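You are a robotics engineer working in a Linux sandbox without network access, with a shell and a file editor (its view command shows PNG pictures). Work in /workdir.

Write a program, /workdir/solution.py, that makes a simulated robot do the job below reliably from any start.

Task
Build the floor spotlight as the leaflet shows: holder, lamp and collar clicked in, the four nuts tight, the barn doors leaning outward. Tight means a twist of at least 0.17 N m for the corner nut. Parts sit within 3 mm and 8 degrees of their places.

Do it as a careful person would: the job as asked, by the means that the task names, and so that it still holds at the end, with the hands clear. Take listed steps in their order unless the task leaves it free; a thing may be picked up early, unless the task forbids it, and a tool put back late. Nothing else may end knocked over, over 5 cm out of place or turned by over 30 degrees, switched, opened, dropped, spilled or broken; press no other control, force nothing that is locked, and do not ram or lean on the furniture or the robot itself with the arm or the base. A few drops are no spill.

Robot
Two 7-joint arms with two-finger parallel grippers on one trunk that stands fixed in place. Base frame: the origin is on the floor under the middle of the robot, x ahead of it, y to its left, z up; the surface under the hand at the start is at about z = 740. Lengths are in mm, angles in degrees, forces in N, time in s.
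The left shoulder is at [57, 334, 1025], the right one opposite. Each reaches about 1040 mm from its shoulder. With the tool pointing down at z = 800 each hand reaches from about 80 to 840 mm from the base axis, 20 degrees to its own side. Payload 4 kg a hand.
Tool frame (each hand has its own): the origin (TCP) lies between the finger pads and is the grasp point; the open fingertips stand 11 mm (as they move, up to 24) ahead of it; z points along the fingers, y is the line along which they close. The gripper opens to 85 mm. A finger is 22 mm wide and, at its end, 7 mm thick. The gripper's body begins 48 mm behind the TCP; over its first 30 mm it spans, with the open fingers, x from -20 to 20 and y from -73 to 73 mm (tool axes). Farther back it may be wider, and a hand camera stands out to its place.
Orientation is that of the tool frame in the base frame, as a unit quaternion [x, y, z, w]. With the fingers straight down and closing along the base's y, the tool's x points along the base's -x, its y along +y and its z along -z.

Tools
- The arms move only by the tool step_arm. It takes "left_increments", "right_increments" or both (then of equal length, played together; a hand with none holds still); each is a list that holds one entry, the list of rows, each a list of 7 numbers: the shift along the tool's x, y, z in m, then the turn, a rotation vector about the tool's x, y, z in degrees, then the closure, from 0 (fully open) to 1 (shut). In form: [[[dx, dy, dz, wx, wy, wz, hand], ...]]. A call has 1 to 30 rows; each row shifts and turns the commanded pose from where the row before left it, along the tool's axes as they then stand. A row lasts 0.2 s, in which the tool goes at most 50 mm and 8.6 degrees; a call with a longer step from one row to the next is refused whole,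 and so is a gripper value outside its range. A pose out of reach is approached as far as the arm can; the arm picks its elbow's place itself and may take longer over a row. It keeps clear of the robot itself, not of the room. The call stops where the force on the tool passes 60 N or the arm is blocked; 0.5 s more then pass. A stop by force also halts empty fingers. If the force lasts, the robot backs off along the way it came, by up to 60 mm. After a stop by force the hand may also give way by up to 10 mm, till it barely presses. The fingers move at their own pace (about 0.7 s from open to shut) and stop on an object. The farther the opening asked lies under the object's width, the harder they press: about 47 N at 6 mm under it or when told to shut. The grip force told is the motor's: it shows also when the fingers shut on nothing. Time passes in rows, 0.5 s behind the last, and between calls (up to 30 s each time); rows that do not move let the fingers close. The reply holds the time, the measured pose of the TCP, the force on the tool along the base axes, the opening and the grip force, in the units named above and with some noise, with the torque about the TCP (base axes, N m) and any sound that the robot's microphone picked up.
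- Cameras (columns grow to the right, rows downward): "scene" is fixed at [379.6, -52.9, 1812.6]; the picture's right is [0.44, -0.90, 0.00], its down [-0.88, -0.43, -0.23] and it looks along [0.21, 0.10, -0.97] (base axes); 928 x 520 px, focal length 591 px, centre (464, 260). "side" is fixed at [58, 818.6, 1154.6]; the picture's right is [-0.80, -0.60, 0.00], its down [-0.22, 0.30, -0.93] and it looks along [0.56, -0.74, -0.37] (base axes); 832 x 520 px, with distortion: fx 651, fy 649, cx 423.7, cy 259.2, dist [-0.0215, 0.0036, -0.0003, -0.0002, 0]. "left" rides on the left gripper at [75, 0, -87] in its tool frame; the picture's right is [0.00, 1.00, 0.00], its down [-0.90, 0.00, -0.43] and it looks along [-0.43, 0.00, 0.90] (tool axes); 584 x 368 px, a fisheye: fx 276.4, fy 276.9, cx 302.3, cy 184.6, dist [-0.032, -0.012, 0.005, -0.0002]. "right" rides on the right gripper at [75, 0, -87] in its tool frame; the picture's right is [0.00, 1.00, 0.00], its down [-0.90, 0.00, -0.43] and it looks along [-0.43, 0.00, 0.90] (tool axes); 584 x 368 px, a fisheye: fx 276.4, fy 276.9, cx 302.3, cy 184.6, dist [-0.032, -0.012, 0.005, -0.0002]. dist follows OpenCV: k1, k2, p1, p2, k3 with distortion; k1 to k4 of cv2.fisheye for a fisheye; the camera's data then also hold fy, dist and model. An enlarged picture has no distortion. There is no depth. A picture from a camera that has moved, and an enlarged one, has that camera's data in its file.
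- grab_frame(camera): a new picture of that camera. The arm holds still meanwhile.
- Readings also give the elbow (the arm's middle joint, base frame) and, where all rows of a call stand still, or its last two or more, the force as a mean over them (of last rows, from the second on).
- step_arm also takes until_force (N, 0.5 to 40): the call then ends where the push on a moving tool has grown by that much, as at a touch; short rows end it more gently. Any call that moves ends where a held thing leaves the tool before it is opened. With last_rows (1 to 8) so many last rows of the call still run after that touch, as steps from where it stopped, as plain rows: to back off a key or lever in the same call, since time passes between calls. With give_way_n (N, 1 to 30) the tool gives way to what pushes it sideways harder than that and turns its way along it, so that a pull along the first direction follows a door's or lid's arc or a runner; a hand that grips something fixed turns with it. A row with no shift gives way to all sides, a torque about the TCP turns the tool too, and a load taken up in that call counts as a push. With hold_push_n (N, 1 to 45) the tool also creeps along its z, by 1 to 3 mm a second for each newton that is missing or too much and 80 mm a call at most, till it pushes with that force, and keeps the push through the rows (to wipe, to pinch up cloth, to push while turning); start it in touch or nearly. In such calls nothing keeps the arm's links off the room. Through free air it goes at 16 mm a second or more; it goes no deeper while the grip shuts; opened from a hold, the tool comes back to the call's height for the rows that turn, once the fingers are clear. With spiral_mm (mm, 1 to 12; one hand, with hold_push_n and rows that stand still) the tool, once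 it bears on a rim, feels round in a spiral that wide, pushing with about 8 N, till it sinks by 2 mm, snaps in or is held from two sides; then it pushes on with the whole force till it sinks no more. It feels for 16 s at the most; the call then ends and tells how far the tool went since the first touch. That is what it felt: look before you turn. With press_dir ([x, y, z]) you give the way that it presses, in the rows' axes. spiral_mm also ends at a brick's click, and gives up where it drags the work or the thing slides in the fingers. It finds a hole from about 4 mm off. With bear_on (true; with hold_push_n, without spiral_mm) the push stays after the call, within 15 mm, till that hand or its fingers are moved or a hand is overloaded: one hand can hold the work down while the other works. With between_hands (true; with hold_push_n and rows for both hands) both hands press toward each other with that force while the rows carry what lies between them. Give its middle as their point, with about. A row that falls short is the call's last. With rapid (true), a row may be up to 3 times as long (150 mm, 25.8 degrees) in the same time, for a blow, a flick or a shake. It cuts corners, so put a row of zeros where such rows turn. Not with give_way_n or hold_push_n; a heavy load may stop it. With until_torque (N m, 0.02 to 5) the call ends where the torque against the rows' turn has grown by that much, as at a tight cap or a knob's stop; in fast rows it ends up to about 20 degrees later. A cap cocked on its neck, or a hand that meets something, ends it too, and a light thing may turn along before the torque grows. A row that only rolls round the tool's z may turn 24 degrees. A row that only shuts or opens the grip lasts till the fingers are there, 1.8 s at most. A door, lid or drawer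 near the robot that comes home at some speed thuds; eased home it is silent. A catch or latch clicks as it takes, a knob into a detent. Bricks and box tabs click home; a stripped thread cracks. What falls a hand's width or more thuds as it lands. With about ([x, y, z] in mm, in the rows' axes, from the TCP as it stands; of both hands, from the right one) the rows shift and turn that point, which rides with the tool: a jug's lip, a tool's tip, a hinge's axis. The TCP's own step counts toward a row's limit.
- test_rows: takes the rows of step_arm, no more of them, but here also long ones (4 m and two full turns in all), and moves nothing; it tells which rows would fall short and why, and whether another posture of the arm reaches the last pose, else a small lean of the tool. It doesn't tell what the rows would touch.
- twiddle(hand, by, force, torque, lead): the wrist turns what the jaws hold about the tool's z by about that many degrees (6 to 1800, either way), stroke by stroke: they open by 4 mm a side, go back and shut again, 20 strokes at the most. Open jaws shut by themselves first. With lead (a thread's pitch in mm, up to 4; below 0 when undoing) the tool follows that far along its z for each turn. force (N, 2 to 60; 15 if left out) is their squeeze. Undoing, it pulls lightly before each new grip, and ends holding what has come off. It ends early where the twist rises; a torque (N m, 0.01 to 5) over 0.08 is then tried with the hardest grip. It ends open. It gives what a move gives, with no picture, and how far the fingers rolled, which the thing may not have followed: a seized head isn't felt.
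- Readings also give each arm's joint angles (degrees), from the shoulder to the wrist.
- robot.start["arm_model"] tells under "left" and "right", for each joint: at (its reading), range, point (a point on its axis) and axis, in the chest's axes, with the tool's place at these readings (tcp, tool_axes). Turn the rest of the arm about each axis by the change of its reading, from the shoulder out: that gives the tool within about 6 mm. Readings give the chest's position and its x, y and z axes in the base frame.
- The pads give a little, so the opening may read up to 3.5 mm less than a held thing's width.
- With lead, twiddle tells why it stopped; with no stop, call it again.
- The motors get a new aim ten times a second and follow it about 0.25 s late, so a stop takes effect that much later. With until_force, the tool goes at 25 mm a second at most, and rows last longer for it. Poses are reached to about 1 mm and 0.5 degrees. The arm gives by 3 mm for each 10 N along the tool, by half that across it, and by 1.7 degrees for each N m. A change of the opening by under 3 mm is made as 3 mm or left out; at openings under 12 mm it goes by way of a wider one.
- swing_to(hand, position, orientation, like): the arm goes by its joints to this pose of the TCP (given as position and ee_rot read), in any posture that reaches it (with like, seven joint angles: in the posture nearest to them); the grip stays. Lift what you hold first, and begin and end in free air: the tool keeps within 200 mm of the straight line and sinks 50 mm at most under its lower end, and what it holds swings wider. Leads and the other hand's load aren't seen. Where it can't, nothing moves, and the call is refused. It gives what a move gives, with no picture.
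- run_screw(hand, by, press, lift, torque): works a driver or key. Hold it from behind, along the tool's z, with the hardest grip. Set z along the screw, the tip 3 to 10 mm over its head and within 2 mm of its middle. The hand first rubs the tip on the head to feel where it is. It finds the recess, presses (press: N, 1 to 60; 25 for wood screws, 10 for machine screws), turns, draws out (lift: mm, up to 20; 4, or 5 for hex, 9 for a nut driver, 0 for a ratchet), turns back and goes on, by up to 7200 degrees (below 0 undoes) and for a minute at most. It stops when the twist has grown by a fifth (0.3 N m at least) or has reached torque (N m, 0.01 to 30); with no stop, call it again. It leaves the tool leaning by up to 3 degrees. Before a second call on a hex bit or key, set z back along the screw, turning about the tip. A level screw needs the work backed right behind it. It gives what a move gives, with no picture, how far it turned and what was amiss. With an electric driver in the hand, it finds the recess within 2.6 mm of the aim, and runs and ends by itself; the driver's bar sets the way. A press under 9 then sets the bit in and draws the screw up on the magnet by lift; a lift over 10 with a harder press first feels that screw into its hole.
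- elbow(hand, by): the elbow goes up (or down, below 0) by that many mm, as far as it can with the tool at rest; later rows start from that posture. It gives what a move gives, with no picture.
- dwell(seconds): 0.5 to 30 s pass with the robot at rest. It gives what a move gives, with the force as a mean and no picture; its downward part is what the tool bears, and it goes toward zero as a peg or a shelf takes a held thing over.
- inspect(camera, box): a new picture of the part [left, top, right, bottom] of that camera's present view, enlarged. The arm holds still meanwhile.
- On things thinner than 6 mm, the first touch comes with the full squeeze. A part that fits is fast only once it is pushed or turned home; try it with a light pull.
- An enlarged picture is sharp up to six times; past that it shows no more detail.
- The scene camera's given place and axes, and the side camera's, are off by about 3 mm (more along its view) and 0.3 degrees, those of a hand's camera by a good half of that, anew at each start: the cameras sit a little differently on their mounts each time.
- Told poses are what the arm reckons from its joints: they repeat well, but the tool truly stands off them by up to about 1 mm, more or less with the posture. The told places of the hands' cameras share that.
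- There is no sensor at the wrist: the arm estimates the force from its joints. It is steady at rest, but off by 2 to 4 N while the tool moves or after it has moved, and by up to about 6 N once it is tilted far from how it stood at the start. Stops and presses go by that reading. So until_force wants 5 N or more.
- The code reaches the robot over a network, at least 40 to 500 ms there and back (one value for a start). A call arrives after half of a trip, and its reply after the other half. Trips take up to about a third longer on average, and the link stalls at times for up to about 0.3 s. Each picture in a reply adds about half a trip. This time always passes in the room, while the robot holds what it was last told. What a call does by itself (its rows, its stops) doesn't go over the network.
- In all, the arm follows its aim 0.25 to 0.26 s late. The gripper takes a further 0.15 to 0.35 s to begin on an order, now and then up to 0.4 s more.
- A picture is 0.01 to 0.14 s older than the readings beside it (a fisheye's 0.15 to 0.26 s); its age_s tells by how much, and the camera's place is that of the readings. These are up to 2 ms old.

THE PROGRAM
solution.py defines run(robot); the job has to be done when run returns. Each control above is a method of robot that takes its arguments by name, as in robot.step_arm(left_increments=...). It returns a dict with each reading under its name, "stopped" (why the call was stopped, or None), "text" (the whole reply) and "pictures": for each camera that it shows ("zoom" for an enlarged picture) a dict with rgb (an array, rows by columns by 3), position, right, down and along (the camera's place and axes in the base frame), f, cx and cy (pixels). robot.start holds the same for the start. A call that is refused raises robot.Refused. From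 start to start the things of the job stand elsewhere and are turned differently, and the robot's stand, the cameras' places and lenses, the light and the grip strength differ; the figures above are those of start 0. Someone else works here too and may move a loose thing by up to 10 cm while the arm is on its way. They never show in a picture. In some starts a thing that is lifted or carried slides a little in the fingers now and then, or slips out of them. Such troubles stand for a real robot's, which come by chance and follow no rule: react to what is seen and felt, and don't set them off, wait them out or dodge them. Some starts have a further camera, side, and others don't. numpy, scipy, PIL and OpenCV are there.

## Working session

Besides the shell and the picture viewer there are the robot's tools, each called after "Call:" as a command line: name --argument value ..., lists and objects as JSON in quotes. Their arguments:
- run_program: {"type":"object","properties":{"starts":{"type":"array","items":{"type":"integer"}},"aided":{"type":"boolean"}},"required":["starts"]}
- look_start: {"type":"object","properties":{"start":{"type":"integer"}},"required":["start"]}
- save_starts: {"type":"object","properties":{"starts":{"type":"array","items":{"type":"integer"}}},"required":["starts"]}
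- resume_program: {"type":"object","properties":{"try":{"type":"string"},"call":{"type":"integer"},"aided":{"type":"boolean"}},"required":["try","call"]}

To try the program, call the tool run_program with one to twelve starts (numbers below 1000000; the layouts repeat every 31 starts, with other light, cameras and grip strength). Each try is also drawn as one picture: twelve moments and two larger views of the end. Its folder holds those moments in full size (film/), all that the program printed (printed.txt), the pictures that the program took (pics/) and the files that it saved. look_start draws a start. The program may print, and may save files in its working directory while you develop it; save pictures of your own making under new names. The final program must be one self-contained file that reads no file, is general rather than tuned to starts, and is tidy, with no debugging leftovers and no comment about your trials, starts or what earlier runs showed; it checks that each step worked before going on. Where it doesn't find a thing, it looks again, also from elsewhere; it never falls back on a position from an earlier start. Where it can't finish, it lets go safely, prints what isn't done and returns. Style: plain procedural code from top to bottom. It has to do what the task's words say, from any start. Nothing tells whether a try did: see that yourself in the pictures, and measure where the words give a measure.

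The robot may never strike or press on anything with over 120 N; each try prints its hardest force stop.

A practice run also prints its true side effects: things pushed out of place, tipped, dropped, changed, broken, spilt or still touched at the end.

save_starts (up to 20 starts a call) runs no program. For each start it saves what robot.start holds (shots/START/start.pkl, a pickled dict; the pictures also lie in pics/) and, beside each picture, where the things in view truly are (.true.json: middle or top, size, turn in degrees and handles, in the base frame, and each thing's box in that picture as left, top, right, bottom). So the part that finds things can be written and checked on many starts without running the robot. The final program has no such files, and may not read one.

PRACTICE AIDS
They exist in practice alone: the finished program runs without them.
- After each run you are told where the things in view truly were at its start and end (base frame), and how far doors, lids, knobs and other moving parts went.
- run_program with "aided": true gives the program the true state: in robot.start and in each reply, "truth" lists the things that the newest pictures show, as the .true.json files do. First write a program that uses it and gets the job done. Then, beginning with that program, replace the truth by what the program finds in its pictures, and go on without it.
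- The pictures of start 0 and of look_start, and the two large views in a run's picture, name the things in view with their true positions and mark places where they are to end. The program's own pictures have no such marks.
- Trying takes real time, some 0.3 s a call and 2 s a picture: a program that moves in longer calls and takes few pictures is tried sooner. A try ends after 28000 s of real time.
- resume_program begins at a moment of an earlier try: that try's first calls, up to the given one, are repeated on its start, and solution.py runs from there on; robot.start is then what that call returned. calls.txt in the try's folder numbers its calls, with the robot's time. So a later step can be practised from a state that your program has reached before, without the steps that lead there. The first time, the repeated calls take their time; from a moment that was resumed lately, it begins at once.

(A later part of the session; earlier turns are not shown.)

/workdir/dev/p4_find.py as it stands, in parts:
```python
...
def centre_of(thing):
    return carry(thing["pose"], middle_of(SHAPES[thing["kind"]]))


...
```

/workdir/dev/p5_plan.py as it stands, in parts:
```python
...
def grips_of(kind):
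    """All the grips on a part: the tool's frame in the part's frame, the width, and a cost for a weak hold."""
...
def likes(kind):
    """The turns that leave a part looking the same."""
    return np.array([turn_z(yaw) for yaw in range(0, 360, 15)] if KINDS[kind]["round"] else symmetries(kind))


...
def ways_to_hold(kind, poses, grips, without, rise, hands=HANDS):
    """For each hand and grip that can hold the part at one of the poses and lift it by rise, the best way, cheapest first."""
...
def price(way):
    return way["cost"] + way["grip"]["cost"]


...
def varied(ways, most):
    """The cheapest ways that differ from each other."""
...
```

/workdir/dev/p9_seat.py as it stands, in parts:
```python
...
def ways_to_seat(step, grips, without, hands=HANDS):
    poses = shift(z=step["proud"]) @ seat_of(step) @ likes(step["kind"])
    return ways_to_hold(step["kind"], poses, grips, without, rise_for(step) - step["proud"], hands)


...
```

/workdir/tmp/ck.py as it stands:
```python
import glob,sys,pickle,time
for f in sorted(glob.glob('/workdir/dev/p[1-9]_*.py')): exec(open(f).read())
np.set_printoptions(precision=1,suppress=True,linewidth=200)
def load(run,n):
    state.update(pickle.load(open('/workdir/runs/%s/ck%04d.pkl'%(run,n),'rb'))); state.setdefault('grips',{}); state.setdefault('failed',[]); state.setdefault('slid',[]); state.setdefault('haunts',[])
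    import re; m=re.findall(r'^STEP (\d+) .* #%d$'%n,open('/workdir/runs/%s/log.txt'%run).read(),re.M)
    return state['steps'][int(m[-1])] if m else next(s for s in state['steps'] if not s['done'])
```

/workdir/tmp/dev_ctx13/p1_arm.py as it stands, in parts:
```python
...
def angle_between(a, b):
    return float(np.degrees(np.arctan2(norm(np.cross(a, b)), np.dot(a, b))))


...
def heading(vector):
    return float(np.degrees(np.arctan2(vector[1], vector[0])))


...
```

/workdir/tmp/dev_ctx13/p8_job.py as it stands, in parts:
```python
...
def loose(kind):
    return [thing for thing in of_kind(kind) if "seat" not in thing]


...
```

```bash
cd /workdir && cat > tmp/a6.py <<'E'
exec(open('/workdir/tmp/ck.py').read())
for n in (201,235,269):
    step=load('046_start324',n); th=loose('lamp')[0]; k='lamp'
    print(centre_of(th), heading(th['pose'][:3,2]), angle_between(th['pose'][:3,2],Z))
    F=ways_to_hold(k,th['pose']@likes(k),grips_of(k),[th],40); L=ways_to_seat(step,grips_of(k),[th]); E={(w['hand'],w['index']):w for w in L}
    print(sorted([(round(price(w)+price(E[key]),1),round(w['cost'],1),round(E[key]['cost'],1),round(w['grip']['cost'],1),key) for w in F if (key:=(w['hand'],w['index'])) in E])[:4])
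    print([(round(price(w),1),w['hand'],w['index']) for w in varied(L,24)])
E
export OMP_NUM_THREADS=1 OPENBLAS_NUM_THREADS=1; python3 tmp/a6.py; grep -h " travel " runs/04[46]_*/log.txt runs/03[678]_*/log.txt | awk '{for(i=1;i<=NF;i++) if($i=="lack"){l=$(i+1); b=(l<5)?"0":(l<20)?"5":(l<50)?"20":(l<100)?"50":(l<300)?"100":(l<1000)?"300":"1000"; c[b]++}} END{for(k in c) print k,c[k]}'; grep " travel " runs/04[46]_*/log.txt runs/03[678]_*/log.txt | awk '{for(i=1;i<=NF;i++) if($i=="lack" && $(i+1)>=100) print}' | cut -c6-110
```

```text
[501.2 497.8 747.1] -90.05340074320944 89.87218887222814
[(np.float64(18.9), np.float64(2.2), np.float64(1.0), np.float64(7.8), ('right', 422)), (np.float64(44.6), np.float64(4.0), np.float64(3.9), np.float64(18.3), ('left', 450))]
[(np.float64(1.3), 'left', 1), (np.float64(1.3), 'right', 1), (np.float64(1.3), 'left', 237), (np.float64(1.3), 'right', 237), (np.float64(2.5), 'right', 84), (np.float64(2.5), 'right', 320), (np.float64(2.5), 'left', 84), (np.float64(2.6), 'left', 320), (np.float64(2.8), 'right', 11), (np.float64(2.8), 'left', 247), (np.float64(2.8), 'right', 247), (np.float64(2.9), 'left', 11), (np.float64(3.9), 'left', 12), (np.float64(3.9), 'right', 248), (np.float64(4.0), 'right', 12), (np.float64(4.0), 'left', 248), (np.float64(8.7), 'left', 440), (np.float64(8.7), 'right', 204), (np.float64(8.7), 'right', 440), (np.float64(8.8), 'left', 422), (np.float64(8.8), 'right', 422), (np.float64(8.8), 'right', 186), (np.float64(8.9), 'left', 204), (np.float64(9.1), 'left', 186)]
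[500.8 497.3 747.4] -90.42734632497076 90.0
[(np.float64(18.9), np.float64(2.3), np.float64(1.0), np.float64(7.8), ('right', 422)), (np.float64(44.7), np.float64(4.1), np.float64(3.9), np.float64(18.3), ('left', 450))]
[(np.float64(1.3), 'left', 1), (np.float64(1.3), 'right', 1), (np.float64(1.3), 'left', 237), (np.float64(1.3), 'right', 237), (np.float64(2.5), 'right', 84), (np.float64(2.5), 'right', 320), (np.float64(2.5), 'left', 84), (np.float64(2.6), 'left', 320), (np.float64(2.8), 'right', 11), (np.float64(2.8), 'left', 247), (np.float64(2.8), 'right', 247), (np.float64(2.9), 'left', 11), (np.float64(3.9), 'left', 12), (np.float64(3.9), 'right', 248), (np.float64(4.0), 'right', 12), (np.float64(4.0), 'left', 248), (np.float64(8.7), 'left', 440), (np.float64(8.7), 'right', 204), (np.float64(8.7), 'right', 440), (np.float64(8.8), 'left', 422), (np.float64(8.8), 'right', 422), (np.float64(8.8), 'right', 186), (np.float64(8.9), 'left', 204), (np.float64(9.1), 'left', 186)]
[500.2 497.3 747.1] -90.3037119017081 89.79555020574884
[(np.float64(18.8), np.float64(2.2), np.float64(1.0), np.float64(7.8), ('right', 422)), (np.float64(44.6), np.float64(4.0), np.float64(3.9), np.float64(18.3), ('left', 450))]
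[(np.float64(1.3), 'left', 1), (np.float64(1.3), 'right', 1), (np.float64(1.3), 'left', 237), (np.float64(1.3), 'right', 237), (np.float64(2.5), 'right', 84), (np.float64(2.5), 'right', 320), (np.float64(2.5), 'left', 84), (np.float64(2.6), 'left', 320), (np.float64(2.8), 'right', 11), (np.float64(2.8), 'left', 247), (np.float64(2.8), 'right', 247), (np.float64(2.9), 'left', 11), (np.float64(3.9), 'left', 12), (np.float64(3.9), 'right', 248), (np.float64(4.0), 'right', 12), (np.float64(4.0), 'left', 248), (np.float64(8.7), 'left', 440), (np.float64(8.7), 'right', 204), (np.float64(8.7), 'right', 440), (np.float64(8.8), 'left', 422), (np.float64(8.8), 'right', 422), (np.float64(8.8), 'right', 186), (np.float64(8.9), 'left', 204), (np.float64(9.1), 'left', 186)]
0 11150
5 8
20 6
50 6
100 3
300 2
1000 7
044_start316/log.txt:   travel right [660.6 -54.2 960.2] ways 8 lack 190 err [0.4 -0.3 -0.1] [0.1 -0.2 0.
044_start338/log.txt:   travel right [696.1 -130.7 959.3] ways 6 lack 6549 err [-0.4 0.4 0.1] [0.0 -0.0 0
046_start315/log.txt:   travel right [540.7 22.5 843.1] ways 12 lack 4149 err [-0.1 0.1 0.0] [0.3 0.1 0.0
046_start315/log.txt:   travel right [541.2 21.8 860.0] ways 11 lack 3244 err [-0.6 0.9 -0.1] [0.1 -0.0 0
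046_start315/log.txt:   travel left [558.9 -64.2 929.8] ways 9 lack 19148 err [-0.3 -0.8 -0.7] [-0.0 0.1 
046_start320/log.txt:   travel right [608.8 -7.4 960.5] ways 8 lack 519 err [0.4 0.4 0.4] [0.1 -0.0 -0.0]
046_start329/log.txt:   travel left [197.0 706.0 960.0] ways 9 lack 141 err [-1.1 -0.3 0.6] [-0.1 0.2 0.0
036_start152/log.txt:   travel right [694.7 -129.0 959.3] ways 6 lack 6736 err [-0.5 -0.5 -0.1] [-0.1 -0.
036_start153/log.txt:   travel right [625.4 -68.2 915.4] ways 25 lack 148 err [-0.2 0.6 0.3] [0.0 -0.2 -0
037_start192/log.txt:   travel right [704.7 -48.3 960.1] ways 8 lack 3729 err [-0.2 0.2 0.4] [-0.3 -0.2 0
038_start227/log.txt:   travel right [609.0 -7.9 960.8] ways 8 lack 474 err [0.2 0.8 0.5] [0.4 0.1 -0.2] 
038_start238/log.txt:   travel left [503.6 -48.7 1000.6] ways 8 lack 6451 err [-0.9 0.3 0.5] [-0.2 -0.2 -
```

```bash
cd /workdir && ls dev tmp | head -150 && wc -l dev/*.py && cat dev/build.sh
```

```text
dev:
build.sh
dbg.py
e1.py
e2.py
e3.py
e4.py
e5.py
e6.py
harness.py
kin_test.py
lg.sh
lib0.py
meas.py
mont.py
old_p1_arm.py
ov.sh
p1_arm.py
p2_mesh.py
p3_parts.py
p4_find.py
p5_plan.py
p6_see.py
p7_move.py
p8_job.py
p9_seat.py
sq.sh

tmp:
a.txt
a1.py
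a2.py
a3.py
a3_0.txt
a3_1.txt
a4.py
a5.py
a6.py
a7.py
b.txt
c0left.pkl
c1.py
cases.txt
ck.py
cs.py
d1.py
dev_ctx10
dev_ctx11
dev_ctx12
dev_ctx13
dev_ctx5
dev_ctx6
dev_ctx7
dev_ctx8
dev_ctx9
e1.py
e2.py
e3.py
e4.py
e5.py
e6.py
e7.py
ed.py
ej.py
f1.py
f2.py
f3.py
f4.py
f5.py
fl.py
fl2.py
g1.out
g1.py
g10.py
g11.py
g12.py
g13.py
g1a.out
g1a.txt
g1b.out
g1b.txt
g2.py
g3.py
g4.py
g5.py
g6.py
g7.py
g8.py
g9.py
grips.pkl
h1.py
h2.py
h3.py
h4.py
h5.py
k1.py
l1.py
le.py
lp.py
m.png
m1.png
m1.py
m2.py
m3.py
m4.py
m5.py
m6.py
nutlog.py
o4.png
old_s
r1.py
r2.py
r3.py
r3a.txt
r3b.txt
r4.py
r5.py
r6.py
r7.py
runs.txt
s0.pkl
s0.png
s1.pkl
s1.png
s10.pkl
s10.png
s11.pkl
s11.png
s12.pkl
s12.png
s13.pkl
s13.png
s14.pkl
s14.png
s15.pkl
s15.png
s16.pkl
s16.png
s17.pkl
s17.png
s18.pkl
s18.png
s19.pkl
s19.png
s2.pkl
s2.png
s20.pkl
s20.png
s21.pkl
s21.png
     9 dev/dbg.py
    25 dev/e1.py
    46 dev/e2.py
    66 dev/e3.py
    34 dev/e4.py
    16 dev/e5.py
    23 dev/e6.py
   109 dev/harness.py
    24 dev/kin_test.py
    80 dev/lib0.py
    47 dev/meas.py
    12 dev/mont.py
   198 dev/old_p1_arm.py
   226 dev/p1_arm.py
   188 dev/p2_mesh.py
   164 dev/p3_parts.py
   368 dev/p4_find.py
   423 dev/p5_plan.py
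   126 dev/p6_see.py
   198 dev/p7_move.py
   331 dev/p8_job.py
   433 dev/p9_seat.py
  3146 total
#!/bin/bash
# usage: build.sh final | build.sh dev [STOP] [RESUME.pkl] [extra.py]
cd /workdir
cat dev/p[1-9]_*.py > solution.py
if [ "$1" = dev ]; then
  echo "STOP=${2:-None}; RESUME='${3:+/workdir/$3}'; TRACED='survey pick_up pass_over set_down put_home refine tighten study make_sure recover slide_clear click_in put_aside find_chassis regain_assembly check_seat seek call_witness feel_in holds_twist'.split()" >> solution.py
  cat dev/harness.py >> solution.py
  [ -n "$4" ] && cat $4 >> solution.py
fi
python3 -c "import ast;ast.parse(open('/workdir/solution.py').read())" && wc -l solution.py
```

```bash
cd /workdir && cat dev/p5_plan.py
```

```text
# ---------------------------------------------------------------- the hand and the room it needs

def tip_of(width):
    """How far the fingertips stand ahead of the TCP."""
    return float(np.interp(width, (0, 12, 25, 40, 60, 85), (24.1, 24.4, 24.1, 22.8, 19.3, 11.3)))


def opening_for(width):
    return float(np.clip(width + 8, 13, 85))


def hand_boxes(narrow, wide):
    """Low and high corners of boxes that hold the +y half of the hand at any opening from narrow to wide."""
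    tip, near, far = tip_of(narrow), narrow / 2, wide / 2
    return np.float32([((-11, near, tip - 37.5), (11, far + 7.5, tip)),
                       ((-8, near + 3, tip - 40), (8, far + 13.5, tip - 7)),
                       ((-15, near - 4, tip - 58), (15, far + 32, tip - 35)),
                       ((-22, -20, -105), (22, max(65, far + 33), tip - 49)),
                       ((-42, -20, -150), (42, 42, -76)),
                       ((30, -20, -120), (106, 20, -74)),
                       ((-61, -20, -110), (-37, 24, -64)),
                       ((-55, -20, -360), (55, 55, -128)),
                       ((0, -20, -205), (92, 42, -128))])


def hand_points(boxes, counts):
    """A lattice of points in each box of both halves of the hand."""
    points = np.vstack([np.stack(np.meshgrid(*np.linspace(low, high, counts).T), -1).reshape(-1, 3) for low, high in boxes])
    return np.vstack([points, points * (1, -1, 1)])


def room(pose, boxes, points):
    """The gap (mm, 25 at most) between the points and the hand at the pose, or on its way there along its z."""
    local = (points - np.float32(pose[:3, 3])) @ np.float32(pose[:3, :3])
    x, y, z = local[(local[:, 2] < boxes[:, 1, 2].max() + 25) & (local[:, 2] > -380) & (np.abs(local[:, 1]) < 100)].T
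    low, high, y = boxes[:, 0, :, None], boxes[:, 1, :, None], np.abs(y)
    outside = np.maximum(np.maximum(low[:, 0] - x, x - high[:, 0]), np.maximum(low[:, 1] - y, y - high[:, 1]))
    return float(np.maximum(outside, z - high[:, 2]).min(initial=25))


def surface(kind):
    return np.vstack([SHAPES[kind]["points"], SHAPES[kind]["skin"]])


def all_points(without):
    return np.vstack([np.empty((0, 3))] + [carry(thing["pose"], surface(thing["kind"])) for thing in state["things"]
                                           if not any(thing is other for other in without)])


def obstacles(near, without=()):
    """Points on the known things: all of those near the point, and a share of those farther off."""
    points = all_points(without)
    distance, share = norm(points - near), np.arange(len(points))
    return np.float32(points[(distance < 60) | (distance < 130) & (share % 3 == 0) | (points[:, 2] > TABLE + 35) & (share % 9 == 0)])


def aboard(thing):
    """Whether the thing is within or above the chassis' cage."""
    return np.abs(carry(inv(state["chassis"]["pose"]), centre_of(thing))[:2]).max() < 56


def arm_room(hand, pose, points):
    """The gap between the points and the forearm."""
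    elbow = elbow_for(hand, pose)
    forearm = pose[:3, 3] - WRIST_TO_TCP * pose[:3, 2] - elbow
    part = np.clip((points - elbow) @ forearm / (forearm @ forearm), 0, 1)
    return norm(points - elbow - part[:, None] * forearm).min(initial=200) - 65


# ---------------------------------------------------------------- ways to grip each part

def both_ends(low, high, dips):
    return [((0, 0, high), Y, -Z, dips), ((0, 0, low), Y, Z, dips)]


PANEL_PINCHES = [((x, 0, 79), Y, -Z, (12, 18)) for x in (-24, 0, 24)] \
    + [((side * 42.3, 0, 45), Y, -side * X, (18,)) for side in (-1, 1)] + [((0, 0, 39.5), Z, Y, (0.9,))]

# A pinch: a point, the line along which the fingers close, the way in, and how far past the point the pads may dip.
PINCHES = {
    "holder": both_ends(0, 24, (9, 14, 20)) + [((0, 0, 12), Y, X, (6, 11))],
    "reflector": both_ends(21.5, 30, (8, 12, 17)) + [((0, 0, 26), Y, X, (10,))],
    "ring": both_ends(3.8, 20, (9, 13, 18)) + [((0, 0, 12), Y, X, (10,))],
    "lens": both_ends(7, 19, (7, 10.5, 16)) + [((0, 0, 13), Y, X, (10,))],
    "nut": both_ends(4, 14, (7.4, 10, 13)) + [((0, 0, 9), Y, X, (6, 10))],
    "lamp": both_ends(0, 38, (12, 17)) + [((0, 0, z), Y, X, (3.5, 5.8)) for z in (-1, 30)]
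    + [((0, y, 21.5), Z, X, (4.5,)) for y in (-6, -3, 0, 3, 6)],
    "louvred panel": PANEL_PINCHES,
    "plain panel": PANEL_PINCHES,
    "mount": [((0, 0, 13.7), Y, -Z, (5.1,))],
    "collar": both_ends(8, 24.6, (9, 15)) + [((side * 36, 0, 24.6), Y, -Z, (10,)) for side in (-1, 1)] + [((0, 0, 14), Y, X, (10,))],
    "filter": [((0, -25.5, 24), across, -Z, (10, 15)) for across in (X, Y)]
    + [((0, 4, 2), X, way * Z, (1.3, 5)) for way in (-1, 1)],
    "leaf": [((0, 0.8, -11), X, way * BLADE_NORMAL, (1.8, 2.8, 4.2, 5.6, 9)) for way in (-1, 1)]
    + [((0, 0.8, -15.7), across, Z, (12,)) for across in (X, Y)]
    + [((x, 9.5, 12.5), CHORD, way * CHORD_NORMAL, (2.2, 4.5, 8)) for x in (-12, 0, 12) for way in (-1, 1)]
    + [(BLADE * along, X, way * BLADE_NORMAL, (2.5, 5, 9)) for along in (8, 15, 22, 29, 40) for way in (-1, 1)]
    + [(BLADE * 44.6 + X * x, BLADE_NORMAL, -BLADE, (14, 22)) for x in (-20, 0, 20)]
    + [(BLADE * 29 + X * side * 31, BLADE_NORMAL, -side * X, (14, 22)) for side in (-1, 1)],
}


def grip_at(kind, tip):
    """The grip that results with the middle of the fingertips at that frame of the part, or None."""
    points = carry(inv(tip), surface(kind))
    inside = np.minimum(11 - np.abs(points[:, 0]), np.minimum(-points[:, 2], points[:, 2] + 37.5))
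    points, inside = points[inside > 0], inside[inside > 0]
    if not len(points):
        return None
    low, high = points[:, 1].min(), points[:, 1].max()
    centres, spreads, edgewise = [], [], kind == "leaf" and high - low > 36
    for face in (low, high):
        weights = np.clip(inside / 2.5, 0, 1) * (np.abs(points[:, 1] - face) < 0.45)
        centres.append(np.average(points, 0, weights))
        spreads.append(np.sqrt((weights @ norm(points - centres[-1]) ** 2 / weights.sum() + 0.5) * weights.max()))
        if weights.max() < 0.36 or edgewise and centres[-1][2] > -2.2:
            return None
    width, skew = high - low, norm((centres[0] - centres[1])[::2])
    frame = tip @ shift(0, (low + high) / 2, -tip_of(width))
    slant = 0.3 if kind == "leaf" and not edgewise else 0.17
    if not 2 < width < 82.5 or skew > 2 + slant * width or room(frame, hand_boxes(width + 1.2, opening_for(width)), surface(kind)) < 0.4:
        return None
    lever = norm(carry(tip, np.mean(centres, 0)) - SHAPES[kind]["skin"].mean(0))
    askew = 8 * skew / (width + 5) + 30 * KINDS[kind]["round"] * abs(tip[2, 1]) * norm(tip[:2, 1])
    return {"frame": frame, "width": width, "cost": (2 + lever / 10) / min(spreads) + askew + 0.4 * (width > 78) + 3 * edgewise}


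def pinch_tips(kind):
    """Groups of like frames for the fingertips: at the part's pinches, and close above the table that a flat part lies on."""
    for point, across, inward, dips in PINCHES[kind]:
        pinch = shift(*point)
        pinch[:3, :3] = np.c_[np.cross(across, inward), across, inward]
        for lean in (0, 8, -8, 17, -17, 30, -30, 45, -45, 60, -60):
            for dip in dips:
                yield [pinch @ shift(aside, 0, dip - 11 * abs(np.sin(np.radians(lean)))) @ turn_y(lean) for aside in (0, 3, -3, 6, -6)]
    for lie in KINDS[kind]["lies"] if kind in ("leaf", "lamp") else ():
        for yaw in range(0, 180, 10):
            for lean in (0, 20, -20, 35, -35, 48, -48, 58, -58):
                floor = inv(resting(kind, lie)) @ turn_z(yaw) @ shift(z=TABLE + 0.5 + 11 * abs(np.sin(np.radians(lean))))
                yield [floor @ shift(aside) @ DOWN @ turn_y(lean) for aside in range(-54, 55, 2)]


def grips_of(kind):
    """All the grips on a part: the tool's frame in the part's frame, the width, and a cost for a weak hold."""
    if kind not in state["grips"]:
        groups = [[grip for grip in (grip_at(kind, tip) for tip in tips) if grip] for tips in pinch_tips(kind)]
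        grips = [min(group, key=lambda grip: round(grip["cost"], 1)) for group in groups if group]
        state["grips"][kind] = grips + [{**grip, "frame": grip["frame"] @ turn_z(180)} for grip in grips]
    return state["grips"][kind]


def vary_grips(kind):
    """Adds grips that lie a little off the known ones, for a part in a tight place."""
    grips = grips_of(kind)
    chance = np.random.default_rng(len(grips))
    tips = [grip["frame"] @ shift(*chance.normal((0, 0, tip_of(grip["width"])), (4, 0, 2))) @ turn(chance.normal(0, (4, 8, 6)))
            for grip in chance.choice(grips, 1500)]
    grips += [{**grip, "cost": grip["cost"] + 2} for grip in (grip_at(kind, tip) for tip in tips) if grip]


def likes(kind):
    """The turns that leave a part looking the same."""
    return np.array([turn_z(yaw) for yaw in range(0, 360, 15)] if KINDS[kind]["round"] else symmetries(kind))


def boxes_for(grip):
    return hand_boxes(grip["width"], opening_for(grip["width"]))


def over_table(tools, grip):
    """How far the hand stays above the table at each of the poses."""
    boxes, up = boxes_for(grip), tools[..., 2, None, :3] * (1, 0, 1) - np.abs(tools[..., 2, None, :3]) * Y
    return np.minimum(boxes[:, 0] * up, boxes[:, 1] * up).sum(-1).min(-1) + tools[..., 2, 3] - TABLE


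def efforts(hand, tools, grip, rise):
    """What it costs the arm to grip at each of the poses and to lift by rise; infinite where it cannot."""
    leans, costs = np.degrees(np.arccos(np.clip(-tools[..., 2, 2], -1, 1))), np.full(tools.shape[:-2], np.inf)
    reach = norm(tools[..., :3, 3] - WRIST_TO_TCP * tools[..., :3, 2] - state["shoulder"][hand])
    fits = (leans < 95) & (reach < UPPER_ARM + FOREARM) & (over_table(tools, grip) > -0.3)
    if fits.any():
        poses = np.array([tools[fits], tools[fits] @ shift(z=-30), shift(z=rise) @ tools[fits]])
        costs[fits] = strain(hand, poses).max(0) + (leans[fits] / 50) ** 2
    return costs


def failures(frame):
    """How often a grip like this one has been in vain in the present step."""
    return sum(rows_between(frame, other @ like, 4) < 2 for other in state["failed"] for like in (np.eye(4), turn_z(180)))


def ways_to_hold(kind, poses, grips, without, rise, hands=HANDS):
    """For each hand and grip that can hold the part at one of the poses and lift it by rise, the best way, cheapest first."""
    poses, ways = np.array(poses), []
    points = obstacles(carry(poses[0], middle_of(SHAPES[kind])), without)
    tall = points[points[:, 2] > TABLE + 60]
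    for index, grip in enumerate(grips):
        tools, gaps = poses @ grip["frame"], {}
        for hand in hands:
            costs, best = efforts(hand, tools, grip, rise) + 2 * failures(grip["frame"]), {"cost": np.inf}
            for at in np.argsort(costs):
                if costs[at] >= best["cost"] - 0.2:
                    break
                if at not in gaps:
                    gaps[at] = 25
                    for height in np.linspace(0, rise, 2 + int(rise // 25)) if tools[at, 2, 2] > -0.9995 else (0,):
                        if gaps[at] > 0.8:
                            gaps[at] = min(gaps[at], room(shift(z=height) @ tools[at], boxes_for(grip), points))
                if gaps[at] > 0.8 and costs[at] + 3 / gaps[at] < best["cost"] and arm_room(hand, tools[at], tall) > 0:
                    best = {"cost": costs[at] + 3 / gaps[at], "hand": hand, "grip": grip, "index": index, "pose": poses[at], "gap": gaps[at]}
            ways += [best] if best["cost"] < np.inf else []
    return sorted(ways, key=price)


def price(way):
    return way["cost"] + way["grip"]["cost"]


# ---------------------------------------------------------------- getting a part from one grip into another

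def other_than(hand):
    return HANDS[hand == "left"]


def hands_apart(first, second):
    """The gap between two hands with these grips on one part."""
    boxes = boxes_for(first), boxes_for(second)
    points = np.float32(np.vstack([hand_points(boxes[0][:3], 5), hand_points(boxes[0][3:], 4)]))
    relative = inv(first["frame"]) @ second["frame"]
    return min(room(relative, boxes[1][:2], points), room(relative, boxes[1][2:], points) - 8)


MEETING_TURNS = np.array([placed(turn(vector), (0, 0, 0)) for vector in Rotation.random(1500, 1).as_rotvec(degrees=True)])


def meeting_spots():
    """Places in the air between the arms, well within the table's edges and away from the chassis, each with a cost."""
    spots, kept = np.array([(x, y) for x in range(420, 700, 20) for y in range(-300, 301, 20)], float), []
    costs = norm(spots - (470, 0)) / 150 + np.maximum(130 - inland(spots), 0) / 25 \
        + np.maximum(240 - norm(spots - state["chassis"]["pose"][:2, 3]), 0) / 60
    for at in np.argsort(costs):
        if len(kept) < 3 and (norm(spots[kept] - spots[at]) > 90).all():
            kept.append(at)
    return [(np.append(spots[at], height), costs[at] - costs.min() + extra) for at in kept for height, extra in ((900, 0), (990, 0.5))]


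def meeting(kind, spots, giver, given, taken):
    """The cost and the pose of a part in the air at which both hands can have it in their grips."""
    taker, best = other_than(giver), (np.inf, None)
    for spot, extra, points in spots:
        if extra >= best[0]:
            continue
        poses = shift(*spot) @ MEETING_TURNS @ shift(*-middle_of(SHAPES[kind]))
        tools = {giver: poses @ given["frame"], taker: poses @ taken["frame"]}
        costs = extra + sum(np.maximum(strain(hand, tools[hand]), strain(hand, tools[hand] @ shift(z=-80)))
                            + np.where(tools[hand][:, 2, 2] < 0.1, 0.5 * (1 + SIDE[hand] * tools[hand][:, 1, 2]), np.inf) for hand in HANDS)
        costs[tools["right"][:, 1, 2] - tools["left"][:, 1, 2] < 0.8] = np.inf
        for at in np.argsort(costs)[:6]:
            if costs[at] < best[0] and all(room(pose, hand_boxes(0, 85), points) > 20 and arm_room(hand, pose, points) > 20
                                           for hand in HANDS for pose in (tools[hand][at], tools[hand][at] @ shift(z=-80))):
                best = costs[at], poses[at]
    return best


def varied(ways, most):
    """The cheapest ways that differ from each other."""
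    kept = []
    for way in ways:
        if len(kept) < most and all(way["hand"] != other["hand"] or rows_between(way["grip"]["frame"], other["grip"]["frame"], 4) > 2.4 for other in kept):
            kept.append(way)
    return kept


def handover(thing, firsts, seconds):
    """The cheapest passing of a part from one of the first ways to hold it to one of the second."""
    kind = thing["kind"]
    pairs = [(price(first) + price(second), first, second, like)
             for first in firsts for second in seconds if first["hand"] != second["hand"] for like in likes(kind)[::2 if KINDS[kind]["round"] else 1]]
    best, tries, spots = {"cost": np.inf}, 0, [(spot, extra, obstacles(spot, [thing])) for spot, extra in meeting_spots()]
    for cost, first, second, like in sorted(pairs, key=lambda pair: pair[0]):
        taken = {**second["grip"], "frame": like @ second["grip"]["frame"]}
        if cost + 1 >= best["cost"] or tries > 60:
            break
        if angle_between(first["grip"]["frame"][:3, 2], taken["frame"][:3, 2]) > 55 and (gap := hands_apart(first["grip"], taken)) > 3:
            tries += 1
            strained, pose = meeting(kind, spots, first["hand"], first["grip"], taken)
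            if cost + strained + 6 / gap < best["cost"]:
                best = {"cost": cost + strained + 6 / gap, "first": first, "taken": taken, "meeting": pose}
    return best


# A place to set a part down on is planned this far above the table; the rest of the way is felt.
SHY = 3.0


def free_spots(kind, without):
    """Places on the table with room for the part and a hand, the roomiest first."""
    spots = [(x, y) for x in range(300, 800, 20) for y in range(-400, 700, 20)]
    spaces = np.minimum(cKDTree(all_points(without)[::4, :2]).query(spots)[0], inland(spots)) - radius_of(SHAPES[kind])
    return [(spots[at], spaces[at]) for at in np.argsort(-spaces) if spaces[at] > 12]


def relay(thing, firsts, seconds):
    """The cheapest way to set the part down where one of the second ways to hold it can take it up again.
    If need be, it is let go a little above the table, the fingertips being on that."""
    kind, options, best = thing["kind"], [], {"cost": np.inf}
    lies = np.array([[resting(kind, turn_z(yaw) @ lie) @ like for like in likes(kind)]
                     for lie in KINDS[kind]["lies"] for yaw in np.arange(0, KINDS[kind]["yaws"] or 1, 30)])
    spots = free_spots(kind, [thing])[:240:3]
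    if not spots or not seconds or "panel" in kind:
        return best
    poses = np.array([shift(*spot) @ lies for spot, _ in spots])
    after = np.min([efforts(way["hand"], poses @ way["grip"]["frame"], way["grip"], 40) + price(way) for way in seconds], 0)
    after = after.min(2, keepdims=True) + np.array([15 / min(space, 70) for _, space in spots])[:, None, None]
    for first in firsts[:6]:
        drops, held = np.clip(-over_table(poses @ first["grip"]["frame"], first["grip"]), SHY, 16), poses.copy()
        held[..., 2, 3] += drops
        costs = efforts(first["hand"], held @ first["grip"]["frame"], first["grip"], 40) + after + (drops > SHY + 0.3) * (3 + drops / 5)
        options += [(costs[at].min() + price(first), first, held[at][costs[at] < costs[at].min() + 0.7])
                    for at in np.argsort(costs.min((1, 2)))[:8] if costs[at].min() < np.inf]
    for cost, first, places in sorted(options, key=lambda option: option[0]):
        if cost + 0.5 >= best["cost"]:
            break
        for way in ways_to_hold(kind, places, [first["grip"]], [thing], 40, [first["hand"]]):
            gap = next((again["gap"] for second in seconds for again in
                        ways_to_hold(kind, resting(kind, way["pose"]) @ likes(kind), [second["grip"]], [thing], 40, [second["hand"]])), 0)
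            if gap and cost + 3 / way["gap"] + 3 / gap < best["cost"]:
                best = {"cost": cost + 3 / way["gap"] + 3 / gap, "first": first, "down": way}
    return best


def route(thing, firsts, lasts):
    """How to get the part from one of the first ways to hold it into one of the last: straight, by way of the table,
    from hand to hand, or by up to three such changes."""
    kind, ends = thing["kind"], {(way["hand"], way["index"]): way for way in lasts}
    routes = [{"cost": price(way) + price(ends[key]), "first": way, "last": ends[key]}
              for way in firsts if (key := (way["hand"], way["index"])) in ends] + [{"cost": np.inf}]
    firsts, seconds = varied(firsts, 24), varied(lasts, 24)
    for extra, planner in ((3, relay), (5, handover), (8, relay), (10, handover), (20, handover)):
        if firsts and lasts and min(option["cost"] for option in routes) > extra + 3:
            seconds = go_betweens(thing, seconds) if extra in (8, 20) else seconds
            option = planner(thing, firsts, seconds)
            routes.append({**option, "cost": option["cost"] + extra + 2 * thing.get(planner.__name__, 0)})
    return min(routes, key=lambda option: option["cost"])


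def go_betweens(thing, lasts):
    """Ways to hold the part from which the other hand can take it in one of the last ways, with some for each way that it may lie."""
    kind = thing["kind"]
    ways = [{"hand": hand, "grip": grip, "cost": 0} for grip in sorted(grips_of(kind), key=lambda grip: grip["cost"])
            for hand in {other_than(way["hand"]) for way in lasts}]
    chosen = varied(ways, 60)
    for lie in KINDS[kind]["lies"]:
        lying = resting(kind, lie)
        chosen += varied([way for way in ways if over_table(lying @ way["grip"]["frame"], way["grip"]) > -0.3], 8)
    onward = [(way, handover(thing, [way], [last for last in lasts if last["hand"] != way["hand"]][:6])["cost"]) for way in chosen]
    return sorted([{**way, "cost": cost - way["grip"]["cost"]} for way, cost in onward if cost < np.inf], key=price)


# ---------------------------------------------------------------- sliding a part to where it can be gripped

def relief_of(points, corner):
    """A map, one cell to the mm from that corner on, of how high the things with these points stand, their rims left out."""
    relief = np.zeros((700, 700))
    np.maximum.at(relief, tuple(np.int32(points[:, :2] - corner).clip(0, 699).T), points[:, 2])
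    return ndimage.grey_erosion(ndimage.grey_dilation(relief, 9), 12)


def slides(thing):
    """Shifts along the table that take the thing to where it lies freer and in easier reach, with their costs, cheapest first.
    After shifts that were in vain, longer ones in other directions are preferred. In the cage, the way leads toward the middle."""
    if aboard(thing) and centre_of(thing)[2] < TABLE + FLOOR + 35:
        inward = (state["chassis"]["pose"][:3, 3] - centre_of(thing)) * (1, 1, 0)
        return [(2 * len(state["slid"]) + 40 / (norm(inward) * part + 1), inward * part) for part in (0.55, 0.35)]
    body, others, corner = carry(thing["pose"], SHAPES[thing["kind"]]["points"][::4]), all_points([thing]), centre_of(thing)[:2] - 350
    lengths, options, tree, relief = np.arange(4, 260, 4), [], cKDTree(others[:, :2]), relief_of(others, corner)
    for yaw in range(0, 360, 10):
        shifts = lengths[:, None] * turn_z(yaw)[:3, 0]
        places, bodies = centre_of(thing) + shifts, (body + shifts[:, None])[..., :2]
        crowding = 35 - np.minimum(tree.query(bodies, distance_upper_bound=35)[0], 35)
        clashes = (relief[tuple(np.int32(bodies - corner).T)].T > body[:, 2] + 2.5).sum(1)
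        awkward = np.min([np.abs(norm((places - state["shoulder"][hand])[:, :2]) - 520) for hand in HANDS], 0)
        costs = np.cumsum(np.minimum(clashes / 8, 1)) + crowding.mean(1) / 4 + crowding.max(1) / 15 + lengths / 80
        costs += np.maximum(awkward - 130, 0) / 30 + np.interp(inland(places), (20, 35, 80), (30, 2, 0))
        costs += np.maximum(170 - norm((places - state["chassis"]["pose"][:3, 3])[:, :2]), 0) / 30
        costs += 2 * sum(angle_between(shifts[0], earlier) < 25 for earlier in state["slid"])
        costs[:6] = np.inf
        costs += np.maximum(20 * len(state["slid"]) - lengths, 0) / 25
        options.append((costs.min(), shifts[costs.argmin()]))
    return sorted(options, key=lambda option: option[0])


def touches(thing):
    """Openings, costs and poses with which both fingertips rest on the thing, near its middle."""
    body, middle = carry(thing["pose"], surface(thing["kind"])), carry(thing["pose"], SHAPES[thing["kind"]]["skin"].mean(0))
    leaning = np.array([DOWN @ turn_y(lean) @ shift(9 * np.sign(lean)) for lean in (0, 20, -20, 35, -35, 48, 60)])
    for yaw in range(0, 360, 10 if aboard(thing) or state["troubles"] > 1 else 30):
        for offset in (0, 10, -10):
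            spot = shift(*middle[:2]) @ turn_z(yaw) @ shift(offset)
            along, across, heights = carry(inv(spot), body).T
            for width in (0, 12, 30, 46)[not aboard(thing) and state["troubles"] < 2:]:
                low, high = sorted(heights[(np.abs(along) < 11) & (np.abs(side * across - width / 2 - 3) < 5)].max(initial=0) for side in (-1, 1))
                if high - low < 20 < low:
                    yield width, (high - low + abs(offset)) / 8 + abs(width - 12) / 12, shift(z=high) @ spot @ leaning @ shift(z=-tip_of(width))


def slide_for(thing):
    """The cheapest way to make one of the shifts with the fingertips pressed on the thing. After trouble, less room will do."""
    best, stances, gap = {"cost": np.inf}, list(touches(thing)), max(1.5 - state["troubles"] / 2, -2)
    for cost, move_by in slides(thing)[:36 if state["troubles"] else 12]:
        stroke = np.array([shift(*offset) for offset in np.linspace(0, move_by, 3 + int(norm(move_by) / 15))])
        points = np.vstack([obstacles(centre_of(thing) + move_by * part, [thing]) for part in (0, 0.6)])
        options = [(cost + extra + effort, hand, width, start) for width, extra, starts in stances for hand in HANDS if cost + extra < best["cost"]
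                   for start, effort in zip(starts, efforts(hand, stroke[[0, -1], None] @ shift(z=2) @ starts, {"width": width}, 40).max(0))]
        for total, hand, width, start in sorted(options, key=lambda option: option[0]):
            path = stroke @ start
            path[4:, 2, 3] -= over_table(start, {"width": width}) - 2
            if total < best["cost"] and all(room(pose, hand_boxes(width, width), points) > gap and arm_room(hand, pose, points) > 0 for pose in path):
                grip = {"frame": inv(thing["pose"]) @ start, "width": width}
                best = {"cost": total, "first": {"hand": hand, "pose": thing["pose"], "grip": grip}, "slide": move_by}
    return best
```

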